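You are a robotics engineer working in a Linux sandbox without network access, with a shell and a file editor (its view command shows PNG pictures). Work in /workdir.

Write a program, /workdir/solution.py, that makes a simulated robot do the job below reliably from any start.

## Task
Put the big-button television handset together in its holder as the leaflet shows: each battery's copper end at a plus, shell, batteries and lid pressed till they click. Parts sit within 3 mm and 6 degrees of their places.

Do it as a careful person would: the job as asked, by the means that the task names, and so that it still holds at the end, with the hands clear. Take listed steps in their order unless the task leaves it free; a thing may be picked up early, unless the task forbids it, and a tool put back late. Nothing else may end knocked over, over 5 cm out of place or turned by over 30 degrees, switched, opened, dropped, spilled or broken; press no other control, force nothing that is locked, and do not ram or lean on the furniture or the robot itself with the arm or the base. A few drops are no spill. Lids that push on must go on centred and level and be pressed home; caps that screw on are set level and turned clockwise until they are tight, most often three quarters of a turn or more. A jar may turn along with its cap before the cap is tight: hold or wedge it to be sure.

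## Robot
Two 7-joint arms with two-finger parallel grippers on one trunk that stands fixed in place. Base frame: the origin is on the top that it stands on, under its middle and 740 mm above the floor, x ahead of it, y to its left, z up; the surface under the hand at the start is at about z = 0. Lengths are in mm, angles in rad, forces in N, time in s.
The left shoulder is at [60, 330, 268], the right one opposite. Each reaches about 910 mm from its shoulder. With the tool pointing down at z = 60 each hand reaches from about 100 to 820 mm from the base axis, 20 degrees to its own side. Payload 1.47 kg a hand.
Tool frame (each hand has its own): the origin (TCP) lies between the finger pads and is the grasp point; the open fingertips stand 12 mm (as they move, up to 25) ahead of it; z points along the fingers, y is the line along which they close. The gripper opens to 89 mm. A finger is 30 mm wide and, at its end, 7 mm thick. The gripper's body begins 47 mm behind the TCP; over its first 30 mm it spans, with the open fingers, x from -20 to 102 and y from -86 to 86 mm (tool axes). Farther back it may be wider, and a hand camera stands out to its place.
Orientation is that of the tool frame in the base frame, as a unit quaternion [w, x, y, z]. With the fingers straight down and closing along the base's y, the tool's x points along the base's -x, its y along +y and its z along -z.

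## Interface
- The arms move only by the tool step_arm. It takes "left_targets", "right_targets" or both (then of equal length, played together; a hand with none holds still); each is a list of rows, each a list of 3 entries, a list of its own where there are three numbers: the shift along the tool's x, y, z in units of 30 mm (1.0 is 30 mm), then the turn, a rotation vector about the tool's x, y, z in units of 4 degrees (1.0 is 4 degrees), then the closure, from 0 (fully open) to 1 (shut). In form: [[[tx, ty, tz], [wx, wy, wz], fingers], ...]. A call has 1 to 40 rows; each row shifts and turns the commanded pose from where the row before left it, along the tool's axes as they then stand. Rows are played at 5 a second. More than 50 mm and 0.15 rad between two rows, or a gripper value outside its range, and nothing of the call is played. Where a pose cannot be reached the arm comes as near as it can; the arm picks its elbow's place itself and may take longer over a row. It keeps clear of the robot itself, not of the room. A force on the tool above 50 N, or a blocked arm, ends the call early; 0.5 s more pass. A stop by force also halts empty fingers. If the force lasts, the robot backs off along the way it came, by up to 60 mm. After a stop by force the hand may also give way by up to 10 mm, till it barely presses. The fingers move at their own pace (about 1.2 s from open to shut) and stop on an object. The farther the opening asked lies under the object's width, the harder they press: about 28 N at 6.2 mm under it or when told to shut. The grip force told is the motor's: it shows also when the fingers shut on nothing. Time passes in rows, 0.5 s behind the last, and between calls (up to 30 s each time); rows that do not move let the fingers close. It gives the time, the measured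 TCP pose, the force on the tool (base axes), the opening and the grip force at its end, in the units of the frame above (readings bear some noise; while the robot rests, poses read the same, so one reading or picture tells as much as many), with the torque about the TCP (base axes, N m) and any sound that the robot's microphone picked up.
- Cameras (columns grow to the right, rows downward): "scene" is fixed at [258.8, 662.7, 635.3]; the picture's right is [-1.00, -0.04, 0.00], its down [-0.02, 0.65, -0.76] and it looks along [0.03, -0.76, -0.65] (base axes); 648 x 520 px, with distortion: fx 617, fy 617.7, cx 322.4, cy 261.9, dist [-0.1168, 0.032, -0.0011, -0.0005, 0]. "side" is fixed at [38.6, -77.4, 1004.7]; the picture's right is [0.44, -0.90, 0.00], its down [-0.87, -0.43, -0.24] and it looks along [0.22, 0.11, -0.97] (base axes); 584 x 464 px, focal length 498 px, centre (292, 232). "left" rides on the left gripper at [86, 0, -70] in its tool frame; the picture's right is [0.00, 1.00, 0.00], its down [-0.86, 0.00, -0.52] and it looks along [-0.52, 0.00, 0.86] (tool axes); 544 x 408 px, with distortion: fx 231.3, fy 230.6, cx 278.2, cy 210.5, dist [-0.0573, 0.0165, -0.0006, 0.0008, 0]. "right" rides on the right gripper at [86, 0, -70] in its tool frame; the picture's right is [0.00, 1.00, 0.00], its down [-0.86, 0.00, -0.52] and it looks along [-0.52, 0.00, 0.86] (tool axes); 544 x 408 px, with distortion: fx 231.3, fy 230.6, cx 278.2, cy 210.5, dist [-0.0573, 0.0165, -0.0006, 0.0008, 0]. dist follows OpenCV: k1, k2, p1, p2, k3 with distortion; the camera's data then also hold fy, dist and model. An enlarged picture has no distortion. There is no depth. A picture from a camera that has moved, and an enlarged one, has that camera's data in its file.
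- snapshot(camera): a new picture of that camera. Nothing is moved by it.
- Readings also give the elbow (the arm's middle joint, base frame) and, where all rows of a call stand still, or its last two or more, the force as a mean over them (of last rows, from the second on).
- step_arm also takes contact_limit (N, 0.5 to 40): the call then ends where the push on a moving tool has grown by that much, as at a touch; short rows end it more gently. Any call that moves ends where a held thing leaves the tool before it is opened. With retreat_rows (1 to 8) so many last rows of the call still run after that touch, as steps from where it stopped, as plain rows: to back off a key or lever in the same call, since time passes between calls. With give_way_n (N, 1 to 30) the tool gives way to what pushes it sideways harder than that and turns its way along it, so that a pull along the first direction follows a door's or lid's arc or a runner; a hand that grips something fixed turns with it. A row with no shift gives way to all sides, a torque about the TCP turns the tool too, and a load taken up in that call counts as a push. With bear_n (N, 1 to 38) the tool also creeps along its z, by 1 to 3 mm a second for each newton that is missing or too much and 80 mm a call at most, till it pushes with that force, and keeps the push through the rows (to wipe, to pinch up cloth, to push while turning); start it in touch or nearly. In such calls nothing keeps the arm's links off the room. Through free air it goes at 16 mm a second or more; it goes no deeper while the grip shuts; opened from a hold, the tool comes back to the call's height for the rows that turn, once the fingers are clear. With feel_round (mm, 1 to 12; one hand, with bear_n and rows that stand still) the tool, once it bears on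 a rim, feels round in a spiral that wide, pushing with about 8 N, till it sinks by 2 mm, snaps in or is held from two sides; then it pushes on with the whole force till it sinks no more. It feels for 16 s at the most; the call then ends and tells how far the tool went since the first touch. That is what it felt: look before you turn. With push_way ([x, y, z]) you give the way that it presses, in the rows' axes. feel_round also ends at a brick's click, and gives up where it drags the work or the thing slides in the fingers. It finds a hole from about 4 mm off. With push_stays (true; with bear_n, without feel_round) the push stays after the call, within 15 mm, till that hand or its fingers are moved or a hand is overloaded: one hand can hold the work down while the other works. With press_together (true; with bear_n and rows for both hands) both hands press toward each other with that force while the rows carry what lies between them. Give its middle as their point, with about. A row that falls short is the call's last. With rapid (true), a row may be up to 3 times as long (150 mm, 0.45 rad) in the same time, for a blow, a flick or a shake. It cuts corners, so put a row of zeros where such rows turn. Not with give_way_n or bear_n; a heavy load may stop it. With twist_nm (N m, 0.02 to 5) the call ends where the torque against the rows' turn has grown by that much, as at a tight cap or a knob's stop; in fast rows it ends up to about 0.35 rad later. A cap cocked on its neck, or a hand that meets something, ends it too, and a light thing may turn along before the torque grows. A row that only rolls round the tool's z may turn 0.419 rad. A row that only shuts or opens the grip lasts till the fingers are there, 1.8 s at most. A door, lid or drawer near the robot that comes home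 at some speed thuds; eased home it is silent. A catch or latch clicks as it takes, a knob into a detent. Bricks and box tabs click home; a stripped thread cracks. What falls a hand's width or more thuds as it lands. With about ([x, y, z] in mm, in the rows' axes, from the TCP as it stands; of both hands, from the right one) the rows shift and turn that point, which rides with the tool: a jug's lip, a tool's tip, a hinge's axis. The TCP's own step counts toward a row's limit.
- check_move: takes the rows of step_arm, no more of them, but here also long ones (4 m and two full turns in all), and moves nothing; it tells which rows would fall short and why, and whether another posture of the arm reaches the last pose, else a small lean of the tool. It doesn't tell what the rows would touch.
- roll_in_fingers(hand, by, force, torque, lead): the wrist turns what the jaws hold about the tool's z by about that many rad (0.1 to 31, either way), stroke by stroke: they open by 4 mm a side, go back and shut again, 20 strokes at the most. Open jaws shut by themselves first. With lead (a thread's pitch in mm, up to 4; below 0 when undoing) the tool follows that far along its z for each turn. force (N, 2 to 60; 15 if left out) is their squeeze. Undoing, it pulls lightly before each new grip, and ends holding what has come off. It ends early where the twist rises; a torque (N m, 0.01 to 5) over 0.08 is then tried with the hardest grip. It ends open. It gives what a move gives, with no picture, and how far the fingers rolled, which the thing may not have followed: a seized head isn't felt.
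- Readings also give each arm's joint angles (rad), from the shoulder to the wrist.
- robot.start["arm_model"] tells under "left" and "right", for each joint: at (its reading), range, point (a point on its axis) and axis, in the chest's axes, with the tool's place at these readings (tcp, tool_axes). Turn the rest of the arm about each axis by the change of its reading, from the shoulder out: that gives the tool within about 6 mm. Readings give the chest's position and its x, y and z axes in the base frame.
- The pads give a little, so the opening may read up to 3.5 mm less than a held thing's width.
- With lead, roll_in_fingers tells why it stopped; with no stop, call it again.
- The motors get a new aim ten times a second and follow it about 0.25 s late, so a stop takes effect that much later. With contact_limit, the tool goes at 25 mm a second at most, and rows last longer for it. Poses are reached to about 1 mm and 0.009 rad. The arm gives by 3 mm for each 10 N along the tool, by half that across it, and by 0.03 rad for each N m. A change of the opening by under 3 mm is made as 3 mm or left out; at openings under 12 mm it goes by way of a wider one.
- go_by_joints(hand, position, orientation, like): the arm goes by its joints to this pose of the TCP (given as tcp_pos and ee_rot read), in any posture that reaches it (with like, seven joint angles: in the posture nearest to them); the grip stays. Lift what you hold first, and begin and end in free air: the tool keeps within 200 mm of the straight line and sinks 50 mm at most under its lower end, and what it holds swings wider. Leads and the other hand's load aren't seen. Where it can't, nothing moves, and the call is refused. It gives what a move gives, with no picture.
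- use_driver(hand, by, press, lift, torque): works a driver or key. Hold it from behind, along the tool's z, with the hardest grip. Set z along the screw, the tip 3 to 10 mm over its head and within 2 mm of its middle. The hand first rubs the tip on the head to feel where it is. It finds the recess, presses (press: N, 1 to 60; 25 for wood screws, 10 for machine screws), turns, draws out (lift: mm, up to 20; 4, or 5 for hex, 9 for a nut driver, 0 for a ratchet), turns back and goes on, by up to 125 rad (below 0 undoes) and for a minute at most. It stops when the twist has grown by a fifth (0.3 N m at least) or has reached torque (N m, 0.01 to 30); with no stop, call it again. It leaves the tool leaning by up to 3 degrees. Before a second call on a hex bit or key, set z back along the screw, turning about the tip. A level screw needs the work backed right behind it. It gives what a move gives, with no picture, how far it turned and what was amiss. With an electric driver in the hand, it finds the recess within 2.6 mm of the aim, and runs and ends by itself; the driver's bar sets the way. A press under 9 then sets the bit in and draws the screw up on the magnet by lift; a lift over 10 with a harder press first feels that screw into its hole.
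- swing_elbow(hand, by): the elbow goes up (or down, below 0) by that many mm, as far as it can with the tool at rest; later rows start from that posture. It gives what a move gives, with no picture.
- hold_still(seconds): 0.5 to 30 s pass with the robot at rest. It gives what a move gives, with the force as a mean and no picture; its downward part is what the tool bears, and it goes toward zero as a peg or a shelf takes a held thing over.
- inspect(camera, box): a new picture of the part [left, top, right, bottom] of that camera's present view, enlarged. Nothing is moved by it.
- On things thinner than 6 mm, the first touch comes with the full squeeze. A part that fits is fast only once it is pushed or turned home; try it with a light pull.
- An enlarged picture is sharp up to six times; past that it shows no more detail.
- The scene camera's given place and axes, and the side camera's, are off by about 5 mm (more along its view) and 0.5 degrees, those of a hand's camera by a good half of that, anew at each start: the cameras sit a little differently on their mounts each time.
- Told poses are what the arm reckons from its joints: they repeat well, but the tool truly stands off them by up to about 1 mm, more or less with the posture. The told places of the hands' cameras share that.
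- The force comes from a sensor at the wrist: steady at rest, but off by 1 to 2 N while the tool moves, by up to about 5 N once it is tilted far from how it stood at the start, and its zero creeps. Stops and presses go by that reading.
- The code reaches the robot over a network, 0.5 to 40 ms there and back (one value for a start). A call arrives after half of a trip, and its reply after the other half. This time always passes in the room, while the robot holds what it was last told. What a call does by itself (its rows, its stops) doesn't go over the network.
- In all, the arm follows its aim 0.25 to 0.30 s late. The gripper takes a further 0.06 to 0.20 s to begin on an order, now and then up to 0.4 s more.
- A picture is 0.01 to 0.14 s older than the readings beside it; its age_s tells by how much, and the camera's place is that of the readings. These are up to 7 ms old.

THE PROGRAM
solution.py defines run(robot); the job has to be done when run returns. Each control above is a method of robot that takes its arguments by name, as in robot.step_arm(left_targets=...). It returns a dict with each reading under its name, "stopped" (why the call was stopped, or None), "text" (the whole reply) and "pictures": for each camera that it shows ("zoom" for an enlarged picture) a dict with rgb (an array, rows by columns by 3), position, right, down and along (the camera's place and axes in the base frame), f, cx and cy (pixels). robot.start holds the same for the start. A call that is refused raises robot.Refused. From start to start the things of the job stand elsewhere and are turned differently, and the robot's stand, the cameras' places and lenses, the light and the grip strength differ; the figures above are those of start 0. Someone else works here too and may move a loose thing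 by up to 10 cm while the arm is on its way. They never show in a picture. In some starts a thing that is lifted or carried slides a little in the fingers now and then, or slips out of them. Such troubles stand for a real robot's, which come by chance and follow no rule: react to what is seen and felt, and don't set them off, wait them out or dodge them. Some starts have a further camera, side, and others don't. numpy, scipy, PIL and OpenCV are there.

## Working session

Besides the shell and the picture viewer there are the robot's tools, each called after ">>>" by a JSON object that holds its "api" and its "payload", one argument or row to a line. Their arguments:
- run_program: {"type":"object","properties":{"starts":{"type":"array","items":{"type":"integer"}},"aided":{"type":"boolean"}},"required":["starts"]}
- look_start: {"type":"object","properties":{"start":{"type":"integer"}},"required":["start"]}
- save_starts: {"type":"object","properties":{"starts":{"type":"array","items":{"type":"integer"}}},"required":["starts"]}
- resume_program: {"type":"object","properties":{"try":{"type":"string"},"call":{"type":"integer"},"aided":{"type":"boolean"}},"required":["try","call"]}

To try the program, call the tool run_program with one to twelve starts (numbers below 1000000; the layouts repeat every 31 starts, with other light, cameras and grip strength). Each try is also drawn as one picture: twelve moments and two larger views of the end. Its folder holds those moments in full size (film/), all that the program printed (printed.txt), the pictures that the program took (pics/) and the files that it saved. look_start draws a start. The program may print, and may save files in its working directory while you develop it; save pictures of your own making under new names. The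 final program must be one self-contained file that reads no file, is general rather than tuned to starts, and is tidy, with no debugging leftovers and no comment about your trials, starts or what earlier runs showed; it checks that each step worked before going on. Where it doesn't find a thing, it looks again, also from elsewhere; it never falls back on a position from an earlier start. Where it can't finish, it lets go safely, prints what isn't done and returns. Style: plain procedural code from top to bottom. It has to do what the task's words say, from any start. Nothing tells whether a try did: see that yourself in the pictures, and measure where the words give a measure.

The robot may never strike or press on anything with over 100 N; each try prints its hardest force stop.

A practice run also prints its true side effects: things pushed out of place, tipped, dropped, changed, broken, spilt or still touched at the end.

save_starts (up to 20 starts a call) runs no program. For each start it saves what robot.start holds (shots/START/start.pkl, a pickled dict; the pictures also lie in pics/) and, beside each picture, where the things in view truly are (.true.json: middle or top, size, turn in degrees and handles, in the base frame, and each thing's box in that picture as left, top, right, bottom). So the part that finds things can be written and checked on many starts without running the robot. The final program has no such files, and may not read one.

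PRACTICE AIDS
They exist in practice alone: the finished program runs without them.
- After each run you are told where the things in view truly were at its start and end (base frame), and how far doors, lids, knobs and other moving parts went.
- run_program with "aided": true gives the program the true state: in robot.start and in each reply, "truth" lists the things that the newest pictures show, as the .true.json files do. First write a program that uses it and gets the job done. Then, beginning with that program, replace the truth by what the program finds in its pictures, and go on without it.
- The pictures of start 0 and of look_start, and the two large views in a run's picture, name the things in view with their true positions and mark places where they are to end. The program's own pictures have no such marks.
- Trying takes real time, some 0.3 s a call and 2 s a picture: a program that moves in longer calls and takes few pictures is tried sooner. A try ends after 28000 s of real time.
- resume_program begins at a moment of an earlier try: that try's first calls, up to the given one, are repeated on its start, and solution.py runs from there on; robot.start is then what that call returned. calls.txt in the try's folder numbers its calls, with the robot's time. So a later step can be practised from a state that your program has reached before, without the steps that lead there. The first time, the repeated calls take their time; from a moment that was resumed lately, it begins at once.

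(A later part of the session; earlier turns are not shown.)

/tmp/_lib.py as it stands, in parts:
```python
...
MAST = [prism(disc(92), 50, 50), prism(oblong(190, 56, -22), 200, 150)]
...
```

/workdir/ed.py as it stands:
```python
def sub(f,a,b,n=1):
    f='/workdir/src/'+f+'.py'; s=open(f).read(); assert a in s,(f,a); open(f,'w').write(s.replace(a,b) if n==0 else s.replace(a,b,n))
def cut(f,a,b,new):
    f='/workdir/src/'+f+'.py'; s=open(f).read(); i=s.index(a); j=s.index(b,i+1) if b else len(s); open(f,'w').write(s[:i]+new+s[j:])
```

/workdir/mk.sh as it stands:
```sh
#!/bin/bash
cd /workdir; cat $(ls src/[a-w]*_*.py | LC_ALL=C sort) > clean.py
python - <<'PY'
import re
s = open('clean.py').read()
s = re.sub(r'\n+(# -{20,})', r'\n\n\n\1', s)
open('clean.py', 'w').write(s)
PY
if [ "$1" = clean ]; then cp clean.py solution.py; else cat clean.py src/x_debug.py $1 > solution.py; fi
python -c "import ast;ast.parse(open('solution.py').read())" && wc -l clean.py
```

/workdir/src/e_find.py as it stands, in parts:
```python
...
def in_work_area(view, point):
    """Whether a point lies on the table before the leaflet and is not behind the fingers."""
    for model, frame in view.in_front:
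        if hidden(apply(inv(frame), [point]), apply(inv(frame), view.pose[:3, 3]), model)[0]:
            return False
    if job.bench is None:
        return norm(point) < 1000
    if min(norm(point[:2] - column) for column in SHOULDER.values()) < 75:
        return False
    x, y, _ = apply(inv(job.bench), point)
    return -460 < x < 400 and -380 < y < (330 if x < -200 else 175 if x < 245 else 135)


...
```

```bash
cd /workdir; rm -rf src_057; cp -r src src_057; python - <<'E'
from ed import *
sub('e_find','''    """Whether a point lies on the table before the leaflet and is not behind the fingers."""
    for model, frame in view.in_front:''','''    """Whether a point lies on the table before the leaflet and is not behind the fingers or the robot's mast."""
    for model, frame in [*view.in_front, (MAST, np.eye(4))]:''')
E
./mk.sh; python t35.py " "; echo; cat t23.py | head -40
```

```text
1310 clean.py
back shell 50 / 56; battery lid 60 / 61; big button 32 / 32; blue button 49 / 50; circuit board 41 / 42; first battery 62 / 64; first rocker 26 / 26; green button 54 / 54; orange button 26 / 26; round button 22 / 23; second battery 58 / 61; second rocker 17 / 20; yellow button 49 / 49; 
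from t22 import *
import time
def pk(run,n):
    P,name,model,frame,extra,f,bench,tl=pickle.load(open(f'runs/{run}/fit{n:03d}.pkl','rb'))
    out=[]
    for d in P:
        d=dict(d); rgb=cv2.imdecode(d.pop('png'),1); p=SimpleNamespace(**d,rgb=rgb); p.smooth=cv2.GaussianBlur(rgb.astype(np.float32),(0,0),1.0); out.append(p)
    return out,frame,extra,f,bench
def fs(f): return f"({f[0,3]:.1f},{f[1,3]:.1f},{f[2,3]:.1f} y{yaw_of(f):.1f} t{np.degrees(np.arcsin(f[2,0])):.1f},{np.degrees(np.arcsin(f[2,1])):.1f})"
if __name__=='__main__':
  ims=[]
  for run,call,pic,n in (('034_start43',266,312,92),('034_start43',266,323,97),('034_start44',313,358,124),('034_start44',313,368,132)):
    S=setup(run,call); part=job.back; part.trail=[job.bench]
    v=loadpic(f'runs/{run}/pics/{pic}_left','left',S['mount']['left'])
    P=pk(run,n)[0]
    enlarge=lambda *a: P[0]
    import lib; lib.enlarge=enlarge
    for p in patches(v,part)[:1]:
        t=time.time(); f,sh=identify(v,part,p)
        print(run,pic,fs(inv(job.bench)@p),'->',fs(inv(job.bench)@f),round(sh,2),round(time.time()-t,1))
        ims.append(overlay(P[0],part.model,f,260,500,gain=1.3))
  cv2.imwrite('v/a.png',np.hstack(ims))
```

```bash
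cd /workdir; cat t22.py | head -50; ls runs | tail -30; grep -n "lid" runs/057_start119/log.txt | head -20
```

```text
from lib import *
import pickle,sys
def setup(run,call):
    S=pickle.load(open(max(f for f in glob.glob(f"runs/{run}/state*.pkl") if int(f[-8:-4])<=call),"rb"))
    job.shell=thing("front shell", HOLES, None, (196, 56), spots=[(-45, 0), (45, 0)]); job.parts=handset_parts(job.shell); job.back=job.parts[9]; job.bench=S['bench']
    for p,d in zip([job.shell]+job.parts,S['parts']): vars(p).update(d)
    return S
if __name__=='__main__':
  ims=[]
  for run,call,pics in (('034_start43',266,(323,331)),('034_start44',313,None)):
    S=setup(run,call); part=job.back; part.trail=[job.bench]
    fs=sorted(f for f in glob.glob(f'runs/{run}/pics/*_left.png'))[-10:]
    for f in fs[:2]:
        v=loadpic(f[:-4],'left',S['mount']['left'])
        ms=colour_masks(v,part)
        row=[v.rgb[:,:,::-1]]+[cv2.cvtColor(ms[k].astype(np.uint8)*255,cv2.COLOR_GRAY2BGR) for k in (0,1,2)]
        ims.append(np.hstack(row)); print(f,[ (inv(job.bench)@p)[:3,3] for p in patches(v,part)])
  cv2.imwrite('v/a.png',cv2.resize(np.vstack(ims),None,fx=.7,fy=.7,interpolation=cv2.INTER_AREA))
046_start105
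047_start105
048_start105
049_start105
050_start105
051_start105
052_start105
053_start105
054_start100
054_start102
054_start103
054_start104
054_start107
054_start108
054_start109
054_start111
054_start112
054_start113
055_start107
056_start107
057_start115
057_start116
057_start119
057_start120
057_start121
057_start122
057_start124
057_start126
057_start127
057_start128
59:[57 77s] step l slide/lift/lower_in 2 (0.60,1.03,45.92 y-177.22 t1.5,-0.1) F [-2.6 -9.  -0.8] o 11.6 J0.3,0.1,0.6   
61:[59 80s] step l slide/lift/let_go 4 (-2.50,1.42,74.82 y-176.81 t0.8,-0.1) F [-0.3 -0.2  0.1] o 20.4 J0.3,0.1,0.6   
75:[72 96s] step l slide/lift/let_go 4 (39.17,13.00,77.92 y-179.81 t-0.0,-0.0) F [-0.4 -0.2  0.1] o 15.6 J0.4,0.2,0.6   
88:[85 119s] step l slide/lift/let_go 4 (-98.96,-75.46,64.22 y84.99 t34.9,-0.2) F [-0.4  0.  -0.8] o 22.4 J0.4,0.1,0.3   
100:[96 133s] step l slide/lift/let_go 4 (39.22,-12.80,77.52 y90.33 t0.2,0.1) F [-0.1  0.   0.2] o 22.4 J0.4,0.1,0.6   
130:[126 159s] step l slide/lift/lower_in 2 (72.38,10.66,48.52 y90.45 t-0.1,0.1) F [-0.1 -0.3  0.2] o 7.6 J0.7,0.3,0.3   
132:[128 162s] step l slide/lift/let_go 4 (72.38,10.66,78.82 y90.45 t-0.2,0.1) F [-0.2  0.   0.1] o 15.6 J0.7,0.2,0.3   
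137:[133 169s] step l slide/lift/change_postur 10 (-238.07,143.09,170.32 y56.64 t-0.2,0.1) F [-0.1 -0.2  0.4] o 27.6 J-1.4,0.9,1.9   
144:[140 183s] step l slide/lift/change_postur 13 (-239.06,141.79,170.52 y56.75 t-0.0,-0.1) F [-0.3  0.   0.1] o 7.6 J1.6,-0.7,-1.3   
153:[148 208s] step l slide/lift/lower_in 2 (-32.62,10.77,48.52 y90.56 t-0.2,-1.6) F [ 4.8 -1.9  0.9] o 7.6 J1.9,0.1,-1.0   
155:[150 212s] step l slide/lift/let_go 4 (-33.82,7.96,77.52 y90.45 t0.2,-1.0) F [-0.1 -0.3  0.2] o 15.6 J1.9,-0.0,-1.1   
171:[165 236s] step l slide/lift/let_go 4 (-29.48,-10.43,78.02 y90.44 t1.1,0.9) F [-0.3 -0.4 -0.1] o 15.6 J1.8,-0.0,-0.9   
186:[179 253s] step l slide/lift/let_go 4 (-57.73,12.72,78.02 y90.11 t0.1,0.1) F [-0.2 -0.5  0. ] o 15.6 J1.3,-0.1,-0.5   
200:[192 277s] step l slide/lift/lower_in 2 (-57.98,-13.28,48.82 y90.10 t0.9,0.3) F [-0.4 -0.3  0.1] o 7.6 J1.3,-0.0,-0.4   
202:[194 279s] step l slide/lift/let_go 4 (-58.08,-12.98,79.12 y90.10 t0.9,0.3) F [-0.4 -0.4  0. ] o 15.6 J1.3,-0.1,-0.4   
227:[222 315s] step l slide/lift/let_go 4 (-3.90,-1.28,81.42 y90.33 t-0.1,-0.0) F [-0.3 -0.3  0.2] o 28.0 J1.2,0.0,-0.3   
243:[241 353s] step l slide/lift/let_go 4 (-1.41,3.62,80.82 y-178.92 t-0.2,0.5) F [-0.2  0.   0.3] o 64.4 J1.1,0.0,-0.2   
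251:[250 366s] step l slide/lift/press_home 4 (-1.30,0.32,87.52 y-179.41 t-0.1,-0.1) F [-0.4 -0.3  0.2] o 0.0 J1.1,0.0,-0.2   
270:[266 391s] step l slide/lift/let_go 4 (111.50,-55.47,108.22 y105.98 t-0.2,0.1) F [-0.3 -0.2  0. ] o 18.8 J1.2,0.2,-0.1   
289:[285 427s] step l slide/lift/let_go 4 (-57.48,-120.88,58.42 y103.20 t0.1,0.0) F [-0.1 -0.2  0.2] o 19.2 J1.4,-0.3,-0.3   
```

```bash
cd /workdir; ./mk.sh clean; awk 'length>120' solution.py; python -m pyflakes solution.py 2>/dev/null; grep -n "#" solution.py; cat src/b_motion.py
```

```text
1310 clean.py
27:# ---------------------------------------------------------------- poses
75:# ---------------------------------------------------------------- moving
157:        cramped *= 3  # the elbow of a folded arm swings out, and this shoulder stands near the wall
276:# ---------------------------------------------------------------- what the things look like
277:# A model is a list of convex prisms. A prism's tint is the change of colour on crossing its edge inwards.
381:# ---------------------------------------------------------------- pictures
448:# ---------------------------------------------------------------- fitting models to pictures
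579:# ---------------------------------------------------------------- finding things
914:# ---------------------------------------------------------------- taking parts
916:# A way of taking a part is the hand, its turn against the part and its slant: how far it leans, is set off along the
917:# fingers' width and is turned off the square. A part that is taken at a slant is set down and taken anew.
1104:# ---------------------------------------------------------------- putting parts in
1139:        lift(hand, -above)  # the fingers need to be over the shell's rim to open
1210:# ---------------------------------------------------------------- the job

# ---------------------------------------------------------------- poses

def pose(position=(0, 0, 0), yaw=0.0, pitch=0.0):
    """A 4 x 4 pose; the angles are in degrees."""
    out = np.eye(4)
    out[:3, :3] = Rotation.from_euler("ZY", [yaw, pitch], degrees=True).as_matrix()
    out[:3, 3] = position
    return out


def twist(shift=(0, 0, 0), turn=(0, 0, 0)):
    """A 4 x 4 pose from a shift and a rotation vector."""
    out = pose(shift)
    out[:3, :3] = Rotation.from_rotvec(turn).as_matrix()
    return out


def turn_of(frame):
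    return Rotation.from_matrix(frame[:3, :3]).as_rotvec()


def yaw_of(frame):
    """The heading of a frame, from its y axis, which pitching leaves alone."""
    return np.degrees(np.arctan2(-frame[0, 1], frame[1, 1]))


def apply(frame, points):
    return np.asarray(points, float) @ frame[:3, :3].T + frame[:3, 3]


def raised(frame, by):
    return pose((0, 0, by)) @ frame


def backed(frame, by):
    """A hand pose drawn back along the fingers."""
    return frame @ pose((0, 0, -by))


def wrap(degrees, period=360):
    return (degrees + period / 2) % period - period / 2


def hand_pose(position, yaw, lean=0.0):
    """Fingers down, the camera looking towards yaw; a lean of 31 has it look straight down."""
    return pose(position, yaw, 180 + lean)


# ---------------------------------------------------------------- moving

def call(name, **arguments):
    reply = getattr(job.robot, name)(**arguments)
    job.now.update(reply)
    job.clicks += any(sound in str(reply.get("heard")) for sound in ("snap", "click"))
    return reply


def tool(hand):
    w, x, y, z = job.now[hand + "_ee_rot"]
    return twist(job.now[hand + "_tcp_pos"], Rotation.from_quat([x, y, z, w]).as_rotvec())


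def rows_through(hand, frames):
    rows = []
    for here, there in zip([job.aim[hand], *frames], frames):
        step = inv(here) @ there
        rows.append([(step[:3, 3] / 30).tolist(), (np.degrees(turn_of(step)) / 4).tolist(), job.closure[hand]])
    return rows


def winding(hand, frame):
    """How far the wrist is wound from the end of its range, in degrees."""
    out = frame[:2, 3] - SHOULDER[hand]
    return (SIDE[hand] * (yaw_of(frame) - np.degrees(np.arctan2(out[1], out[0]))) + 25) % 360 - 25


def line(start, goal, step, about=0.0):
    """The poses after start on the straight line to goal; it turns the way round that is nearer to about."""
    turn = about + wrap(yaw_of(goal) - yaw_of(start) - about)
    lean = turn_of(inv(pose(yaw=turn) @ start) @ goal)
    shift = goal[:3, 3] - start[:3, 3]
    count = int(max(norm(shift) / step, (abs(np.radians(turn)) + norm(lean)) / 0.14)) + 1
    frames = []
    for part in np.arange(1, count + 1) / count:
        frames.append(pose(yaw=part * turn) @ start @ twist(turn=part * lean))
        frames[-1][:3, 3] = start[:3, 3] + part * shift
    return frames


def path(hand, goals):
    """The poses from where the hand is by way of the goals, turning as the wrist's range allows."""
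    frames = [job.aim[hand]]
    wound = np.degrees(job.now[hand + "_joint angles"][6]) + 160
    for goal in goals:
        step = 24 if job.closure[hand] == 1 else 48
        frames += line(frames[-1], goal, step, SIDE[hand] * (winding(hand, goal) - wound))
        wound = winding(hand, goal)
    return frames[1:]


def play(hand, frames, **options):
    """Plays the poses and keeps track of the arm's aim, which the tool follows only to a millimetre."""
    rows = rows_through(hand, frames)
    for first in range(0, len(rows), 40):
        reply = call("step_arm", **{hand + "_targets": rows[first:first + 40]}, **options)
        if reply["stopped"]:
            break
    error = inv(frames[-1]) @ tool(hand)
    trust = 1 if reply["stopped"] or norm(error[:3, 3]) > 1.6 else 0.35
    job.aim[hand] = frames[-1] @ twist(trust * error[:3, 3], trust * turn_of(error))
    return reply


def intrusion(frame):
    """How deep a hand at that pose is in the room that the table, leaflet, router and wall may take up."""
    if job.bench is None:
        return 0
    x, y, z = apply(inv(job.bench) @ frame, HAND_CORNERS).T
    leaflet = np.min([y - 140 - 0.68 * z, x - job.leaflet_end + 10, 260 - x], 0)
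    router = np.min([y - 125, x - 245, 180 - z], 0)
    return max(leaflet.max(), router.max(), y.max() - 310, 30 - z.min(), 0)


def strain(hand, frame):
    """How unwelcome a hand pose is: 0 is easy, and above 100 it is hardly to be had."""
    wrist, corners = apply(frame, (0, 0, -245)), apply(frame, HAND_CORNERS)
    reach = norm(wrist[:2] - SHOULDER[hand])
    stretch = np.hypot(reach - 76, wrist[2] - 268) + 76
    cramped = max(260 + 0.35 * max(frame[2, 3] - 30, 0) - reach, 0)
    if job.bench is not None and apply(inv(job.bench), (*SHOULDER[hand], 0))[1] > 45:
        cramped *= 3  # the elbow of a folded arm swings out, and this shoulder stands near the wall
    depths = [intrusion(frame), 200 - reach, 185 - norm(wrist[:2] - SHOULDER[OTHER[hand]]),
              *[62 - norm(corners[:, :2] - column, axis=1).min() for column in ((20, 0), *SHOULDER.values())]]
    return cramped + max(stretch - 620, 0) + 0.3 * max(abs(winding(hand, frame) - 140) - 110, 0) + 4 * max(depths)


def effort(hand, frame):
    """The strain of a pose, plus a little for the turn that leads there."""
    return strain(hand, frame) + 0.05 * abs(winding(hand, frame) - winding(hand, tool(hand)))


def twisted(hand):
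    """Whether the arm's first and third joints have turned far against each other."""
    return abs(job.now[hand + "_joint angles"][2]) > 1.5


def change_posture(hand, goal, like):
    """Lifts the hand into free air, then takes it by the joints to the goal, in the posture nearest to like."""
    lift(hand, max(170 - tool(hand)[2, 3], 0))
    x, y, z, w = Rotation.from_matrix(goal[:3, :3]).as_quat().tolist()
    with suppress(job.robot.Refused):
        call("go_by_joints", hand=hand, position=[*goal[:2, 3].tolist(), max(float(goal[2, 3]), 170)],
             orientation=[w, x, y, z], like=like)
        job.aim[hand] = tool(hand)


def straighten(hand):
    """Brings the elbow over the line from the shoulder to the wrist, away from the wall and the joints' limits."""
    if twisted(hand):
        joints = job.now[hand + "_joint angles"]
        change_posture(hand, tool(hand), [joints[0] + joints[2], 0, 0, joints[3], 0, joints[5], joints[6]])
    out = apply(tool(hand), (0, 0, -245))[:2] - SHOULDER[hand]
    if abs(np.linalg.det([out / norm(out), job.now[hand + "_elbow"][:2] - SHOULDER[hand]])) > 45:
        call("swing_elbow", hand=hand, by=300)


def route(hand, goal, height):
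    """The way of least strain to the goal, crossing with the TCP at that height or more."""
    here = job.aim[hand]
    start, end = raised(here, max(height - here[2, 3], 0)), raised(goal, max(height - goal[2, 3], 0))
    spots = [start[:3, 3], end[:3, 3]]
    if job.bench is not None:
        spots.append(apply(job.bench, (0, -40, max(start[2, 3], end[2, 3]))))
    paths = []
    for turning in [[], *[[pose(spot - frame[:3, 3]) @ frame for frame in (start, end)] for spot in spots]]:
        goals = [start, *turning, end, goal]
        paths.append(path(hand, [b for a, b in zip([here] + goals, goals) if not np.allclose(a, b)]) + [goal])
    return min(paths, key=lambda frames: max(strain(hand, frame) for frame in frames) + 0.3 * len(frames))


def in_reach(hand, goal, height, *further):
    """Whether the arm can take its route to the goal and go on to further poses, clear of the robot's body."""
    frames = route(hand, goal, height)
    frames = frames[::len(frames) // 12 + 1]
    reply = job.robot.check_move(**{hand + "_targets": rows_through(hand, [*frames, goal, *further])})
    last_short = re.search(r"(\d+) \(row", reply["text"])
    return last_short is None or int(last_short[1]) <= len(frames)


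def go(hand, goal, height=0.0):
    """Takes the hand to the goal, feeling its way where it passes close to things; tells whether it got there."""
    if intrusion(goal) > 45:
        return False
    for _ in range(2):
        straighten(hand)
        job.way = route(hand, goal, height)
        care = {"contact_limit": 10} if max(map(intrusion, job.way)) > 8 else {}
        if play(hand, job.way, **care)["stopped"]:
            return False
        if not twisted(hand):
            break
    return norm(tool(hand)[:3, 3] - goal[:3, 3]) < 4


def slide(hand, goal):
    """A short, straight move."""
    play(hand, line(job.aim[hand], goal, 12) + [goal])


def lift(hand, by):
    slide(hand, raised(job.aim[hand], by))


def creep(hand, goal, by_way_of=None):
    """Moves gently towards the goal, up to the first touch; gives how far above it the hand ends."""
    frames = [job.aim[hand]] + ([] if by_way_of is None else line(job.aim[hand], by_way_of, 5))
    play(hand, frames[1:] + line(frames[-1], goal, 2) + [goal], contact_limit=4)
    return tool(hand)[2, 3] - goal[2, 3]


def bear(hand, force, rows, **options):
    """Pushes along the fingers with that force; gives the reply."""
    return play(hand, [job.aim[hand]] * rows, bear_n=force, **options)


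def set_opening(hand, opening):
    job.closure[hand] = float(np.clip(1 - opening / 89, 0, 1))
    play(hand, [job.aim[hand]])


def viewpoint(point, distance, yaw, lean=0.0, sight=(-0.3, 0, 0.954)):
    """The hand pose that shows the point along that line of sight, given in the tool's axes."""
    frame = hand_pose((0, 0, 0), yaw, lean)
    frame[:3, 3] = point - apply(frame, CAMERA + distance * np.array(sight) / norm(sight))
    return frame


def park(hand):
    """Takes a hand up and out of the other's way."""
    spots = [hand_pose((*(SHOULDER[hand] + 370 * pose(yaw=way)[:2, 0]), 300), way + 30 * SIDE[hand])
             for way in range(-75, 76, 15)]
    work = apply(job.bench, (0, -40, 0))[:2]
    spot = min(spots, key=lambda frame: strain(hand, frame) - min(norm(frame[:2, 3] - work), 600))
    if norm(tool(hand)[:3, 3] - spot[:3, 3]) > 20:
        go(hand, spot, 200)
    if norm(tool(hand)[:3, 3] - spot[:3, 3]) > 100:
        change_posture(hand, spot, job.robot.start[hand + "_joint angles"])
```

>>> {"api": "run_program", "payload": {
  "starts": [130,131,132,133,134,135,136,137,138,139,140,150]
}}

```text
start 130: the program ran to its end; ended at 617 s after 417 calls; force stops 0; side effects: none; picture: runs/058_start130/film.png
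truly, at the start (base frame, mm): round button middle [471.0, 88.0, 8.0], turned -99.0 degrees; rocker button middle [324.0, 180.0, 8.0], turned 43.0 degrees; rocker button middle [401.0, 234.0, 8.0], turned 13.0 degrees; big round button middle [336.0, 124.0, 8.0], turned 126.0 degrees; square button middle [472.0, 178.0, 8.0], turned 139.0 degrees; square button middle [211.0, 110.0, 8.0], turned -126.0 degrees; square button middle [303.0, 269.0, 8.0], turned -101.0 degrees; square button middle [413.0, 175.0, 8.0], turned -33.0 degrees; circuit board middle [471.0, -52.0, 17.0], turned -91.0 degrees; handset back shell middle [205.0, -33.0, 10.0], turned 73.0 degrees; copper-ended battery middle [243.0, -230.0, 5.0], turned 18.0 degrees; copper-ended battery middle [310.0, -265.0, 13.0], turned -73.0 degrees; battery lid middle [371.0, -246.0, 18.0], turned -73.0 degrees; handset front shell middle [355.0, -40.0, 24.0], turned -90.0 degrees; ribbed rest middle [471.0, -52.0, 6.0], turned -91.0 degrees; handset leaflet middle [620.0, -45.0, 133.0], turned -92.0 degrees
truly, at the end (base frame, mm): round button middle [367.0, -112.0, 19.0], turned -89.0 degrees; rocker button middle [368.0, -79.0, 19.0], turned 90.0 degrees; rocker button middle [343.0, -79.0, 19.0], turned -90.0 degrees; big round button middle [356.0, -41.0, 19.0], turned 89.0 degrees; square button middle [368.0, -9.0, 19.0], turned 180.0 degrees; square button middle [343.0, -9.0, 19.0], turned 180.0 degrees; square button middle [368.0, 19.0, 19.0], turned -91.0 degrees; square button middle [343.0, 19.0, 19.0], turned 0.0 degrees; circuit board middle [355.0, -39.0, 32.0], turned -90.0 degrees; handset back shell middle [356.0, -39.0, 33.0], turned -90.0 degrees; copper-ended battery middle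 [363.0, 10.0, 37.0], turned 89.0 degrees; copper-ended battery middle [349.0, 10.0, 37.0], turned -90.0 degrees; battery lid middle [356.0, 10.0, 43.0], turned -90.0 degrees; network plug middle [410.0, -523.0, 7.0], turned -90.0 degrees; video lead middle [293.0, -405.0, 3.0]
The handset is put together.

start 131: the program ran to its end; ended at 381 s after 292 calls; force stops 0; side effects: none; picture: runs/058_start131/film.png
truly, at the start (base frame, mm): round button middle [397.0, 164.0, 8.0], turned 164.0 degrees; rocker button middle [241.0, 182.0, 8.0], turned -87.0 degrees; rocker button middle [465.0, 161.0, 8.0], turned -121.0 degrees; big round button middle [301.0, 102.0, 8.0], turned -75.0 degrees; square button middle [346.0, 282.0, 8.0], turned 91.0 degrees; square button middle [286.0, 185.0, 8.0], turned -68.0 degrees; square button middle [230.0, 98.0, 8.0], turned -93.0 degrees; square button middle [277.0, 20.0, 8.0], turned -106.0 degrees; circuit board middle [438.0, -3.0, 17.0], turned -91.0 degrees; handset back shell middle [150.0, -63.0, 10.0], turned -62.0 degrees; copper-ended battery middle [273.0, -112.0, 5.0], turned 12.0 degrees; copper-ended battery middle [296.0, -315.0, 10.0], turned 81.0 degrees; battery lid middle [359.0, -279.0, 18.0], turned -103.0 degrees; router middle [574.0, -338.0, 80.0], turned -90.0 degrees; battery rest middle [310.0, -268.0, 9.0], turned -103.0 degrees; handset leaflet middle [609.0, -64.0, 133.0], turned -89.0 degrees
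truly, at the end (base frame, mm): round button middle [365.0, -112.0, 19.0], turned 178.0 degrees; rocker button middle [367.0, -79.0, 19.0], turned -90.0 degrees; rocker button middle [342.0, -80.0, 19.0], turned -90.0 degrees; big round button middle [355.0, -42.0, 19.0], turned -89.0 degrees; square button middle [367.0, -9.0, 19.0], turned 90.0 degrees; square button middle [342.0, -10.0, 19.0], turned -90.0 degrees; square button middle [367.0, 18.0, 19.0], turned -90.0 degrees; square button middle [342.0, 19.0, 19.0], turned -91.0 degrees; circuit board middle [355.0, -40.0, 32.0], turned -90.0 degrees; handset back shell middle [355.0, -39.0, 33.0], turned -90.0 degrees; copper-ended battery middle [348.0, 10.0, 37.0], turned -90.0 degrees; copper-ended battery middle [362.0, 10.0, 37.0], turned 90.0 degrees; battery lid middle [355.0, 10.0, 43.0], turned -90.0 degrees; video lead middle [294.0, -405.0, 3.0]
The handset is put together.

start 132: the program ran to its end; ended at 368 s after 290 calls; force stops 0; side effects: none; picture: runs/058_start132/film.png
truly, at the start (base frame, mm): round button middle [477.0, 231.0, 8.0], turned -91.0 degrees; rocker button middle [221.0, 202.0, 8.0], turned -123.0 degrees; rocker button middle [265.0, 279.0, 8.0], turned -64.0 degrees; big round button middle [242.0, 142.0, 8.0], turned -58.0 degrees; square button middle [426.0, 262.0, 8.0], turned -82.0 degrees; square button middle [283.0, 66.0, 8.0], turned -39.0 degrees; square button middle [397.0, 219.0, 8.0], turned -52.0 degrees; square button middle [318.0, 229.0, 8.0], turned 37.0 degrees; circuit board middle [445.0, 47.0, 17.0], turned -91.0 degrees; handset back shell middle [139.0, 91.0, 10.0], turned -93.0 degrees; copper-ended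 battery middle [257.0, -49.0, 5.0], turned 151.0 degrees; copper-ended battery middle [364.0, -165.0, 13.0], turned -83.0 degrees; battery lid middle [428.0, -157.0, 18.0], turned -83.0 degrees; router middle [574.0, -238.0, 80.0], turned -90.0 degrees; handset leaflet middle [607.0, 95.0, 133.0], turned -91.0 degrees; ribbed rest middle [445.0, 47.0, 6.0], turned -91.0 degrees
truly, at the end (base frame, mm): round button middle [367.0, -13.0, 19.0], turned -88.0 degrees; rocker button middle [343.0, 20.0, 19.0], turned -90.0 degrees; rocker button middle [368.0, 20.0, 19.0], turned -90.0 degrees; big round button middle [355.0, 58.0, 19.0], turned -91.0 degrees; square button middle [368.0, 90.0, 19.0], turned -90.0 degrees; square button middle [343.0, 90.0, 19.0], turned 0.0 degrees; square button middle [368.0, 118.0, 19.0], turned -90.0 degrees; square button middle [343.0, 118.0, 19.0], turned 0.0 degrees; circuit board middle [355.0, 60.0, 32.0], turned -90.0 degrees; handset back shell middle [356.0, 60.0, 33.0], turned -90.0 degrees; copper-ended battery middle [363.0, 109.0, 37.0], turned 90.0 degrees; copper-ended battery middle [349.0, 109.0, 37.0], turned -90.0 degrees; battery lid middle [356.0, 109.0, 43.0], turned -90.0 degrees
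The handset is put together.

start 133: the program ran to its end; ended at 467 s after 335 calls; force stops 0; side effects: none; picture: runs/058_start133/film.png
truly, at the start (base frame, mm): round button middle [406.0, 141.0, 8.0], turned -125.0 degrees; rocker button middle [227.0, 164.0, 8.0], turned 42.0 degrees; rocker button middle [277.0, 129.0, 8.0], turned -32.0 degrees; big round button middle [452.0, 65.0, 8.0], turned -114.0 degrees; square button middle [440.0, 210.0, 8.0], turned 95.0 degrees; square button middle [252.0, 74.0, 8.0], turned -79.0 degrees; square button middle [385.0, 101.0, 8.0], turned -82.0 degrees; square button middle [344.0, 114.0, 8.0], turned 160.0 degrees; circuit board middle [449.0, -94.0, 17.0], turned -84.0 degrees; handset back shell middle [176.0, -35.0, 10.0], turned -24.0 degrees; copper-ended battery middle [168.0, -246.0, 5.0], turned -105.0 degrees; copper-ended battery middle [294.0, -228.0, 13.0], turned -90.0 degrees; battery lid middle [360.0, -216.0, 18.0], turned -97.0 degrees; handset leaflet middle [616.0, -65.0, 133.0], turned -89.0 degrees; ribbed rest middle [449.0, -94.0, 6.0], turned -84.0 degrees; handset front shell middle [355.0, -40.0, 24.0], turned -90.0 degrees
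truly, at the end (base frame, mm): round button middle [367.0, -112.0, 19.0], turned -179.0 degrees; rocker button middle [343.0, -80.0, 19.0], turned 90.0 degrees; rocker button middle [368.0, -79.0, 19.0], turned -90.0 degrees; big round button middle [356.0, -41.0, 19.0], turned -90.0 degrees; square button middle [368.0, -9.0, 19.0], turned 90.0 degrees; square button middle [343.0, -9.0, 19.0], turned -90.0 degrees; square button middle [368.0, 19.0, 19.0], turned -90.0 degrees; square button middle [343.0, 19.0, 19.0], turned 178.0 degrees; circuit board middle [356.0, -39.0, 32.0], turned -90.0 degrees; handset back shell middle [356.0, -39.0, 33.0], turned -90.0 degrees; copper-ended battery middle [362.0, 10.0, 37.0], turned 91.0 degrees; copper-ended battery middle [348.0, 10.0, 37.0], turned -90.0 degrees; battery lid middle [355.0, 10.0, 44.0], turned -90.0 degrees; network plug middle [410.0, -523.0, 7.0], turned -90.0 degrees; video lead middle [294.0, -405.0, 3.0]
The handset is put together.

start 134: the program ran to its end; ended at 441 s after 316 calls; force stops 0; side effects: none; picture: runs/058_start134/film.png
truly, at the start (base frame, mm): round button middle [346.0, 118.0, 8.0], turned -113.0 degrees; rocker button middle [222.0, 160.0, 8.0], turned -161.0 degrees; rocker button middle [434.0, 254.0, 8.0], turned 134.0 degrees; big round button middle [288.0, 128.0, 8.0], turned -87.0 degrees; square button middle [443.0, 201.0, 8.0], turned 90.0 degrees; square button middle [287.0, 86.0, 8.0], turned 41.0 degrees; square button middle [343.0, 260.0, 8.0], turned -17.0 degrees; square button middle [370.0, 162.0, 8.0], turned 175.0 degrees; circuit board middle [449.0, -56.0, 17.0], turned -95.0 degrees; handset back shell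 middle [216.0, -51.0, 10.0], turned -63.0 degrees; copper-ended battery middle [263.0, -238.0, 13.0], turned -96.0 degrees; copper-ended battery middle [312.0, -180.0, 5.0], turned -166.0 degrees; battery lid middle [372.0, -249.0, 18.0], turned -96.0 degrees; handset leaflet middle [609.0, -55.0, 133.0], turned -90.0 degrees; router middle [574.0, -338.0, 80.0], turned -90.0 degrees; ribbed rest middle [449.0, -56.0, 6.0], turned -95.0 degrees
truly, at the end (base frame, mm): round button middle [367.0, -114.0, 19.0], turned -92.0 degrees; rocker button middle [368.0, -81.0, 19.0], turned -90.0 degrees; rocker button middle [343.0, -80.0, 19.0], turned 90.0 degrees; big round button middle [356.0, -42.0, 19.0], turned -91.0 degrees; square button middle [368.0, -10.0, 19.0], turned 90.0 degrees; square button middle [343.0, -10.0, 19.0], turned 0.0 degrees; square button middle [368.0, 18.0, 19.0], turned 1.0 degrees; square button middle [343.0, 18.0, 19.0], turned -180.0 degrees; circuit board middle [356.0, -41.0, 32.0], turned -90.0 degrees; handset back shell middle [356.0, -41.0, 33.0], turned -90.0 degrees; copper-ended battery middle [363.0, 9.0, 37.0], turned 91.0 degrees; copper-ended battery middle [348.0, 8.0, 37.0], turned -90.0 degrees; battery lid middle [355.0, 8.0, 43.0], turned -90.0 degrees; video lead middle [294.0, -405.0, 3.0]
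The handset is put together.

start 135: the program ran to its end; ended at 885 s after 530 calls; force stops 0; side effects: none; picture: runs/058_start135/film.png
truly, at the start (base frame, mm): round button middle [368.0, 218.0, 8.0], turned 91.0 degrees; rocker button middle [240.0, 249.0, 8.0], turned 108.0 degrees; rocker button middle [434.0, 287.0, 8.0], turned 23.0 degrees; big round button middle [267.0, 187.0, 8.0], turned -65.0 degrees; square button middle [439.0, 220.0, 8.0], turned 68.0 degrees; square button middle [333.0, 205.0, 8.0], turned -25.0 degrees; square button middle [207.0, 178.0, 8.0], turned 85.0 degrees; square button middle [351.0, 146.0, 8.0], turned 57.0 degrees; circuit board middle [408.0, 38.0, 17.0], turned -95.0 degrees; handset back shell middle [160.0, 40.0, 10.0], turned -68.0 degrees; copper-ended battery middle [174.0, -127.0, 5.0], turned 167.0 degrees; copper-ended battery middle [290.0, -175.0, 13.0], turned -90.0 degrees; battery lid middle [355.0, -175.0, 18.0], turned -90.0 degrees; handset leaflet middle [572.0, -4.0, 133.0], turned -90.0 degrees; handset front shell middle [305.0, 10.0, 24.0], turned -90.0 degrees; battery rest middle [305.0, -175.0, 9.0], turned -90.0 degrees
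truly, at the end (base frame, mm): round button middle [290.0, -59.0, 26.0], turned 90.0 degrees; rocker button middle [324.0, -29.0, 24.0], turned 90.0 degrees; rocker button middle [299.0, -30.0, 21.0], turned 90.0 degrees; big round button middle [312.0, 8.0, 23.0], turned -86.0 degrees; square button middle [276.0, 41.0, 25.0], turned 90.0 degrees; square button middle [299.0, 40.0, 21.0], turned -90.0 degrees; square button middle [324.0, 69.0, 24.0], turned 90.0 degrees; square button middle [300.0, 68.0, 21.0], turned 0.0 degrees; circuit board middle [232.0, 21.0, 5.0], turned -92.0 degrees; handset back shell middle [134.0, 70.0, 10.0], turned -63.0 degrees; copper-ended battery middle [174.0, -127.0, 5.0], turned 167.0 degrees; copper-ended battery middle [290.0, -175.0, 13.0], turned -90.0 degrees; battery lid middle [355.0, -175.0, 18.0], turned -90.0 degrees; network plug middle [360.0, -473.0, 7.0], turned -90.0 degrees
Stopped: the back shell would not go in. Not fitted: back shell, first battery, second battery, battery lid

start 136: the program ran to its end; ended at 446 s after 317 calls; force stops 0; side effects: none; picture: runs/058_start136/film.png
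truly, at the start (base frame, mm): round button middle [300.0, 325.0, 8.0], turned 81.0 degrees; rocker button middle [412.0, 204.0, 8.0], turned -167.0 degrees; rocker button middle [195.0, 433.0, 8.0], turned -100.0 degrees; big round button middle [384.0, 302.0, 8.0], turned 17.0 degrees; square button middle [211.0, 367.0, 8.0], turned -85.0 degrees; square button middle [501.0, 387.0, 8.0], turned -108.0 degrees; square button middle [258.0, 269.0, 8.0], turned -164.0 degrees; square button middle [420.0, 359.0, 8.0], turned 19.0 degrees; circuit board middle [315.0, 540.0, 17.0], turned 48.0 degrees; handset back shell middle [619.0, 450.0, 10.0], turned -177.0 degrees; copper-ended battery middle [624.0, 673.0, 5.0], turned -165.0 degrees; copper-ended battery middle [513.0, 657.0, 13.0], turned 63.0 degrees; battery lid middle [456.0, 687.0, 18.0], turned 63.0 degrees; handset front shell middle [414.0, 492.0, 24.0], turned 45.0 degrees; ribbed rest middle [315.0, 540.0, 6.0], turned 48.0 degrees; handset leaflet middle [210.0, 670.0, 133.0], turned 45.0 degrees
truly, at the end (base frame, mm): rocker button middle [433.0, 529.0, 19.0], turned -135.0 degrees; rocker button middle [451.0, 511.0, 19.0], turned -135.0 degrees; big round button middle [415.0, 493.0, 19.0], turned 46.0 degrees; square button middle [402.0, 461.0, 19.0], turned -135.0 degrees; square button middle [382.0, 441.0, 19.0], turned 45.0 degrees; circuit board middle [415.0, 492.0, 32.0], turned 45.0 degrees; handset back shell middle [414.0, 492.0, 33.0], turned 45.0 degrees; copper-ended battery middle [385.0, 452.0, 37.0], turned 45.0 degrees; copper-ended battery middle [375.0, 462.0, 37.0], turned -134.0 degrees; battery lid middle [380.0, 457.0, 43.0], turned 45.0 degrees
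The handset is put together.

start 137: the program ran to its end; ended at 429 s after 326 calls; force stops 0; side effects: none; picture: runs/058_start137/film.png
truly, at the start (base frame, mm): round button middle [358.0, -30.0, 8.0], turned 176.0 degrees; rocker button middle [240.0, 79.0, 8.0], turned 117.0 degrees; rocker button middle [385.0, 157.0, 8.0], turned -17.0 degrees; big round button middle [187.0, 8.0, 8.0], turned 60.0 degrees; square button middle [390.0, 80.0, 8.0], turned -127.0 degrees; square button middle [186.0, 91.0, 8.0], turned -156.0 degrees; square button middle [382.0, 43.0, 8.0], turned -69.0 degrees; square button middle [280.0, 102.0, 8.0], turned -113.0 degrees; circuit board middle [410.0, -90.0, 17.0], turned -90.0 degrees; handset back shell middle [97.0, -148.0, 10.0], turned -27.0 degrees; copper-ended battery middle [246.0, -346.0, 13.0], turned -14.0 degrees; copper-ended battery middle [235.0, -228.0, 5.0], turned 39.0 degrees; battery lid middle [352.0, -297.0, 18.0], turned -82.0 degrees; router middle [524.0, -388.0, 80.0], turned -90.0 degrees; disc player middle [524.0, -512.0, 43.0], turned -90.0 degrees; video plug middle [357.0, -403.0, 6.0], turned -90.0 degrees
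truly, at the end (base frame, mm): round button middle [316.0, -163.0, 19.0], turned 179.0 degrees; rocker button middle [318.0, -130.0, 19.0], turned 90.0 degrees; rocker button middle [293.0, -130.0, 19.0], turned -90.0 degrees; big round button middle [306.0, -92.0, 19.0], turned 0.0 degrees; square button middle [318.0, -60.0, 19.0], turned -90.0 degrees; square button middle [293.0, -60.0, 19.0], turned -91.0 degrees; square button middle [318.0, -32.0, 19.0], turned -90.0 degrees; square button middle [293.0, -32.0, 19.0], turned -90.0 degrees; circuit board middle [305.0, -90.0, 32.0], turned -90.0 degrees; handset back shell middle [306.0, -90.0, 33.0], turned -90.0 degrees; copper-ended battery middle [299.0, -41.0, 37.0], turned -90.0 degrees; copper-ended battery middle [313.0, -41.0, 37.0], turned 90.0 degrees; battery lid middle [306.0, -41.0, 44.0], turned -90.0 degrees; network plug middle [360.0, -573.0, 7.0], turned -90.0 degrees; video lead middle [243.0, -455.0, 3.0]; video plug middle [357.0, -507.0, 6.0], turned -90.0 degrees
The handset is put together.

start 138: the program ran to its end; ended at 489 s after 362 calls; force stops 0; side effects: none; picture: runs/058_start138/film.png
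truly, at the start (base frame, mm): round button middle [339.0, 78.0, 8.0], turned -100.0 degrees; rocker button middle [73.0, -13.0, 8.0], turned 102.0 degrees; rocker button middle [378.0, 99.0, 8.0], turned 108.0 degrees; big round button middle [282.0, 107.0, 8.0], turned -55.0 degrees; square button middle [519.0, 143.0, 8.0], turned 141.0 degrees; square button middle [228.0, -56.0, 8.0], turned 175.0 degrees; square button middle [172.0, 63.0, 8.0], turned -81.0 degrees; square button middle [402.0, 40.0, 8.0], turned -172.0 degrees; circuit board middle [419.0, -149.0, 17.0], turned -90.0 degrees; handset back shell middle [69.0, -108.0, 10.0], turned 4.0 degrees; copper-ended battery middle [201.0, -258.0, 13.0], turned 61.0 degrees; copper-ended battery middle [176.0, -343.0, 5.0], turned -27.0 degrees; battery lid middle [332.0, -259.0, 18.0], turned -83.0 degrees; handset leaflet middle [570.0, -110.0, 133.0], turned -94.0 degrees; router middle [524.0, -388.0, 80.0], turned -90.0 degrees; ribbed rest middle [419.0, -149.0, 6.0], turned -90.0 degrees
truly, at the end (base frame, mm): round button middle [317.0, -162.0, 19.0], turned -92.0 degrees; rocker button middle [318.0, -129.0, 19.0], turned 90.0 degrees; rocker button middle [293.0, -129.0, 19.0], turned 90.0 degrees; big round button middle [306.0, -91.0, 19.0], turned -91.0 degrees; square button middle [318.0, -59.0, 19.0], turned 90.0 degrees; square button middle [293.0, -59.0, 19.0], turned -180.0 degrees; square button middle [318.0, -31.0, 19.0], turned -90.0 degrees; square button middle [293.0, -31.0, 19.0], turned -180.0 degrees; circuit board middle [306.0, -89.0, 32.0], turned -90.0 degrees; handset back shell middle [306.0, -89.0, 33.0], turned -90.0 degrees; copper-ended battery middle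 [312.0, -39.0, 37.0], turned 90.0 degrees; copper-ended battery middle [299.0, -40.0, 37.0], turned -90.0 degrees; battery lid middle [306.0, -40.0, 44.0], turned -90.0 degrees; network plug middle [360.0, -573.0, 7.0], turned -90.0 degrees; video lead middle [244.0, -455.0, 3.0]; video plug middle [358.0, -507.0, 6.0], turned -90.0 degrees
The handset is put together.

start 139: the program ran to its end; ended at 448 s after 325 calls; force stops 0; side effects: none; picture: runs/058_start139/film.png
truly, at the start (base frame, mm): round button middle [453.0, 211.0, 8.0], turned -82.0 degrees; rocker button middle [281.0, 255.0, 8.0], turned 1.0 degrees; rocker button middle [408.0, 272.0, 8.0], turned 21.0 degrees; big round button middle [353.0, 216.0, 8.0], turned -88.0 degrees; square button middle [473.0, 305.0, 8.0], turned -155.0 degrees; square button middle [218.0, 141.0, 8.0], turned 144.0 degrees; square button middle [252.0, 183.0, 8.0], turned 11.0 degrees; square button middle [394.0, 216.0, 8.0], turned -154.0 degrees; circuit board middle [460.0, 60.0, 17.0], turned -90.0 degrees; handset back shell middle [171.0, -66.0, 10.0], turned -82.0 degrees; copper-ended battery middle [255.0, -56.0, 5.0], turned -119.0 degrees; copper-ended battery middle [362.0, -188.0, 5.0], turned -88.0 degrees; battery lid middle [426.0, -114.0, 18.0], turned -89.0 degrees; battery rest middle [376.0, -115.0, 9.0], turned -89.0 degrees; router middle [574.0, -238.0, 80.0], turned -90.0 degrees; handset front shell middle [355.0, 60.0, 24.0], turned -90.0 degrees
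truly, at the end (base frame, mm): round button middle [366.0, -14.0, 19.0], turned -89.0 degrees; rocker button middle [367.0, 20.0, 19.0], turned -90.0 degrees; rocker button middle [342.0, 20.0, 19.0], turned -90.0 degrees; big round button middle [355.0, 58.0, 19.0], turned -89.0 degrees; square button middle [367.0, 89.0, 19.0], turned 180.0 degrees; square button middle [342.0, 90.0, 19.0], turned -179.0 degrees; square button middle [368.0, 118.0, 19.0], turned 0.0 degrees; square button middle [342.0, 117.0, 19.0], turned -180.0 degrees; circuit board middle [355.0, 60.0, 32.0], turned -90.0 degrees; handset back shell middle [355.0, 60.0, 33.0], turned -90.0 degrees; copper-ended battery middle [348.0, 109.0, 37.0], turned -90.0 degrees; copper-ended battery middle [362.0, 109.0, 37.0], turned 90.0 degrees; battery lid middle [355.0, 108.0, 44.0], turned -90.0 degrees
The handset is put together.

start 140: the program ran to its end; ended at 396 s after 311 calls; force stops 0; side effects: none; picture: runs/058_start140/film.png
truly, at the start (base frame, mm): round button middle [457.0, 206.0, 8.0], turned -96.0 degrees; rocker button middle [212.0, 255.0, 8.0], turned 118.0 degrees; rocker button middle [449.0, 375.0, 8.0], turned -12.0 degrees; big round button middle [343.0, 259.0, 8.0], turned -73.0 degrees; square button middle [452.0, 285.0, 8.0], turned -159.0 degrees; square button middle [287.0, 237.0, 8.0], turned 150.0 degrees; square button middle [294.0, 275.0, 8.0], turned -137.0 degrees; square button middle [348.0, 204.0, 8.0], turned -72.0 degrees; circuit board middle [459.0, 58.0, 17.0], turned -91.0 degrees; handset back shell middle [214.0, 70.0, 10.0], turned 99.0 degrees; copper-ended battery middle [288.0, -35.0, 5.0], turned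 -99.0 degrees; copper-ended battery middle [331.0, -123.0, 13.0], turned -88.0 degrees; battery lid middle [395.0, -120.0, 18.0], turned -88.0 degrees; battery rest middle [345.0, -122.0, 9.0], turned -88.0 degrees; handset front shell middle [355.0, 60.0, 24.0], turned -90.0 degrees; router middle [574.0, -238.0, 80.0], turned -90.0 degrees
truly, at the end (base frame, mm): round button middle [366.0, -13.0, 19.0], turned -90.0 degrees; rocker button middle [368.0, 20.0, 19.0], turned 90.0 degrees; rocker button middle [343.0, 20.0, 19.0], turned -90.0 degrees; big round button middle [356.0, 58.0, 19.0], turned -90.0 degrees; square button middle [368.0, 90.0, 19.0], turned 180.0 degrees; square button middle [343.0, 90.0, 19.0], turned 90.0 degrees; square button middle [368.0, 118.0, 19.0], turned 180.0 degrees; square button middle [343.0, 118.0, 19.0], turned -91.0 degrees; circuit board middle [356.0, 59.0, 32.0], turned -90.0 degrees; handset back shell middle [356.0, 60.0, 33.0], turned -90.0 degrees; copper-ended battery middle [363.0, 109.0, 37.0], turned 91.0 degrees; copper-ended battery middle [348.0, 109.0, 37.0], turned -90.0 degrees; battery lid middle [356.0, 108.0, 44.0], turned -90.0 degrees
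The handset is put together.

start 150: the program ran to its end; ended at 428 s after 306 calls; force stops 0; side effects: none; picture: runs/058_start150/film.png
truly, at the start (base frame, mm): round button middle [402.0, 153.0, 8.0], turned 38.0 degrees; rocker button middle [167.0, 239.0, 8.0], turned -95.0 degrees; rocker button middle [327.0, 254.0, 8.0], turned -82.0 degrees; big round button middle [204.0, 100.0, 8.0], turned -124.0 degrees; square button middle [448.0, 249.0, 8.0], turned -33.0 degrees; square button middle [108.0, 128.0, 8.0], turned -53.0 degrees; square button middle [250.0, 203.0, 8.0], turned -8.0 degrees; square button middle [326.0, 198.0, 8.0], turned -122.0 degrees; circuit board middle [409.0, 6.0, 17.0], turned -89.0 degrees; handset back shell middle [125.0, -56.0, 10.0], turned -98.0 degrees; copper-ended battery middle [211.0, -236.0, 5.0], turned 133.0 degrees; copper-ended battery middle [340.0, -163.0, 13.0], turned -80.0 degrees; battery lid middle [389.0, -162.0, 18.0], turned -82.0 degrees; battery rest middle [340.0, -168.0, 9.0], turned -82.0 degrees; handset leaflet middle [569.0, 6.0, 133.0], turned -88.0 degrees; router middle [524.0, -288.0, 80.0], turned -90.0 degrees
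truly, at the end (base frame, mm): round button middle [317.0, -63.0, 19.0], turned 1.0 degrees; rocker button middle [318.0, -29.0, 19.0], turned -90.0 degrees; rocker button middle [293.0, -29.0, 19.0], turned -90.0 degrees; big round button middle [306.0, 9.0, 19.0], turned -92.0 degrees; square button middle [318.0, 41.0, 19.0], turned 0.0 degrees; square button middle [293.0, 41.0, 19.0], turned 0.0 degrees; square button middle [318.0, 69.0, 19.0], turned 0.0 degrees; square button middle [293.0, 69.0, 19.0], turned -180.0 degrees; circuit board middle [306.0, 10.0, 32.0], turned -90.0 degrees; handset back shell middle [306.0, 11.0, 33.0], turned -90.0 degrees; copper-ended battery middle [298.0, 60.0, 37.0], turned -91.0 degrees; copper-ended battery middle [313.0, 60.0, 37.0], turned 90.0 degrees; battery lid middle [305.0, 60.0, 43.0], turned -90.0 degrees; network plug middle [360.0, -473.0, 7.0], turned -90.0 degrees
The handset is put together.
```

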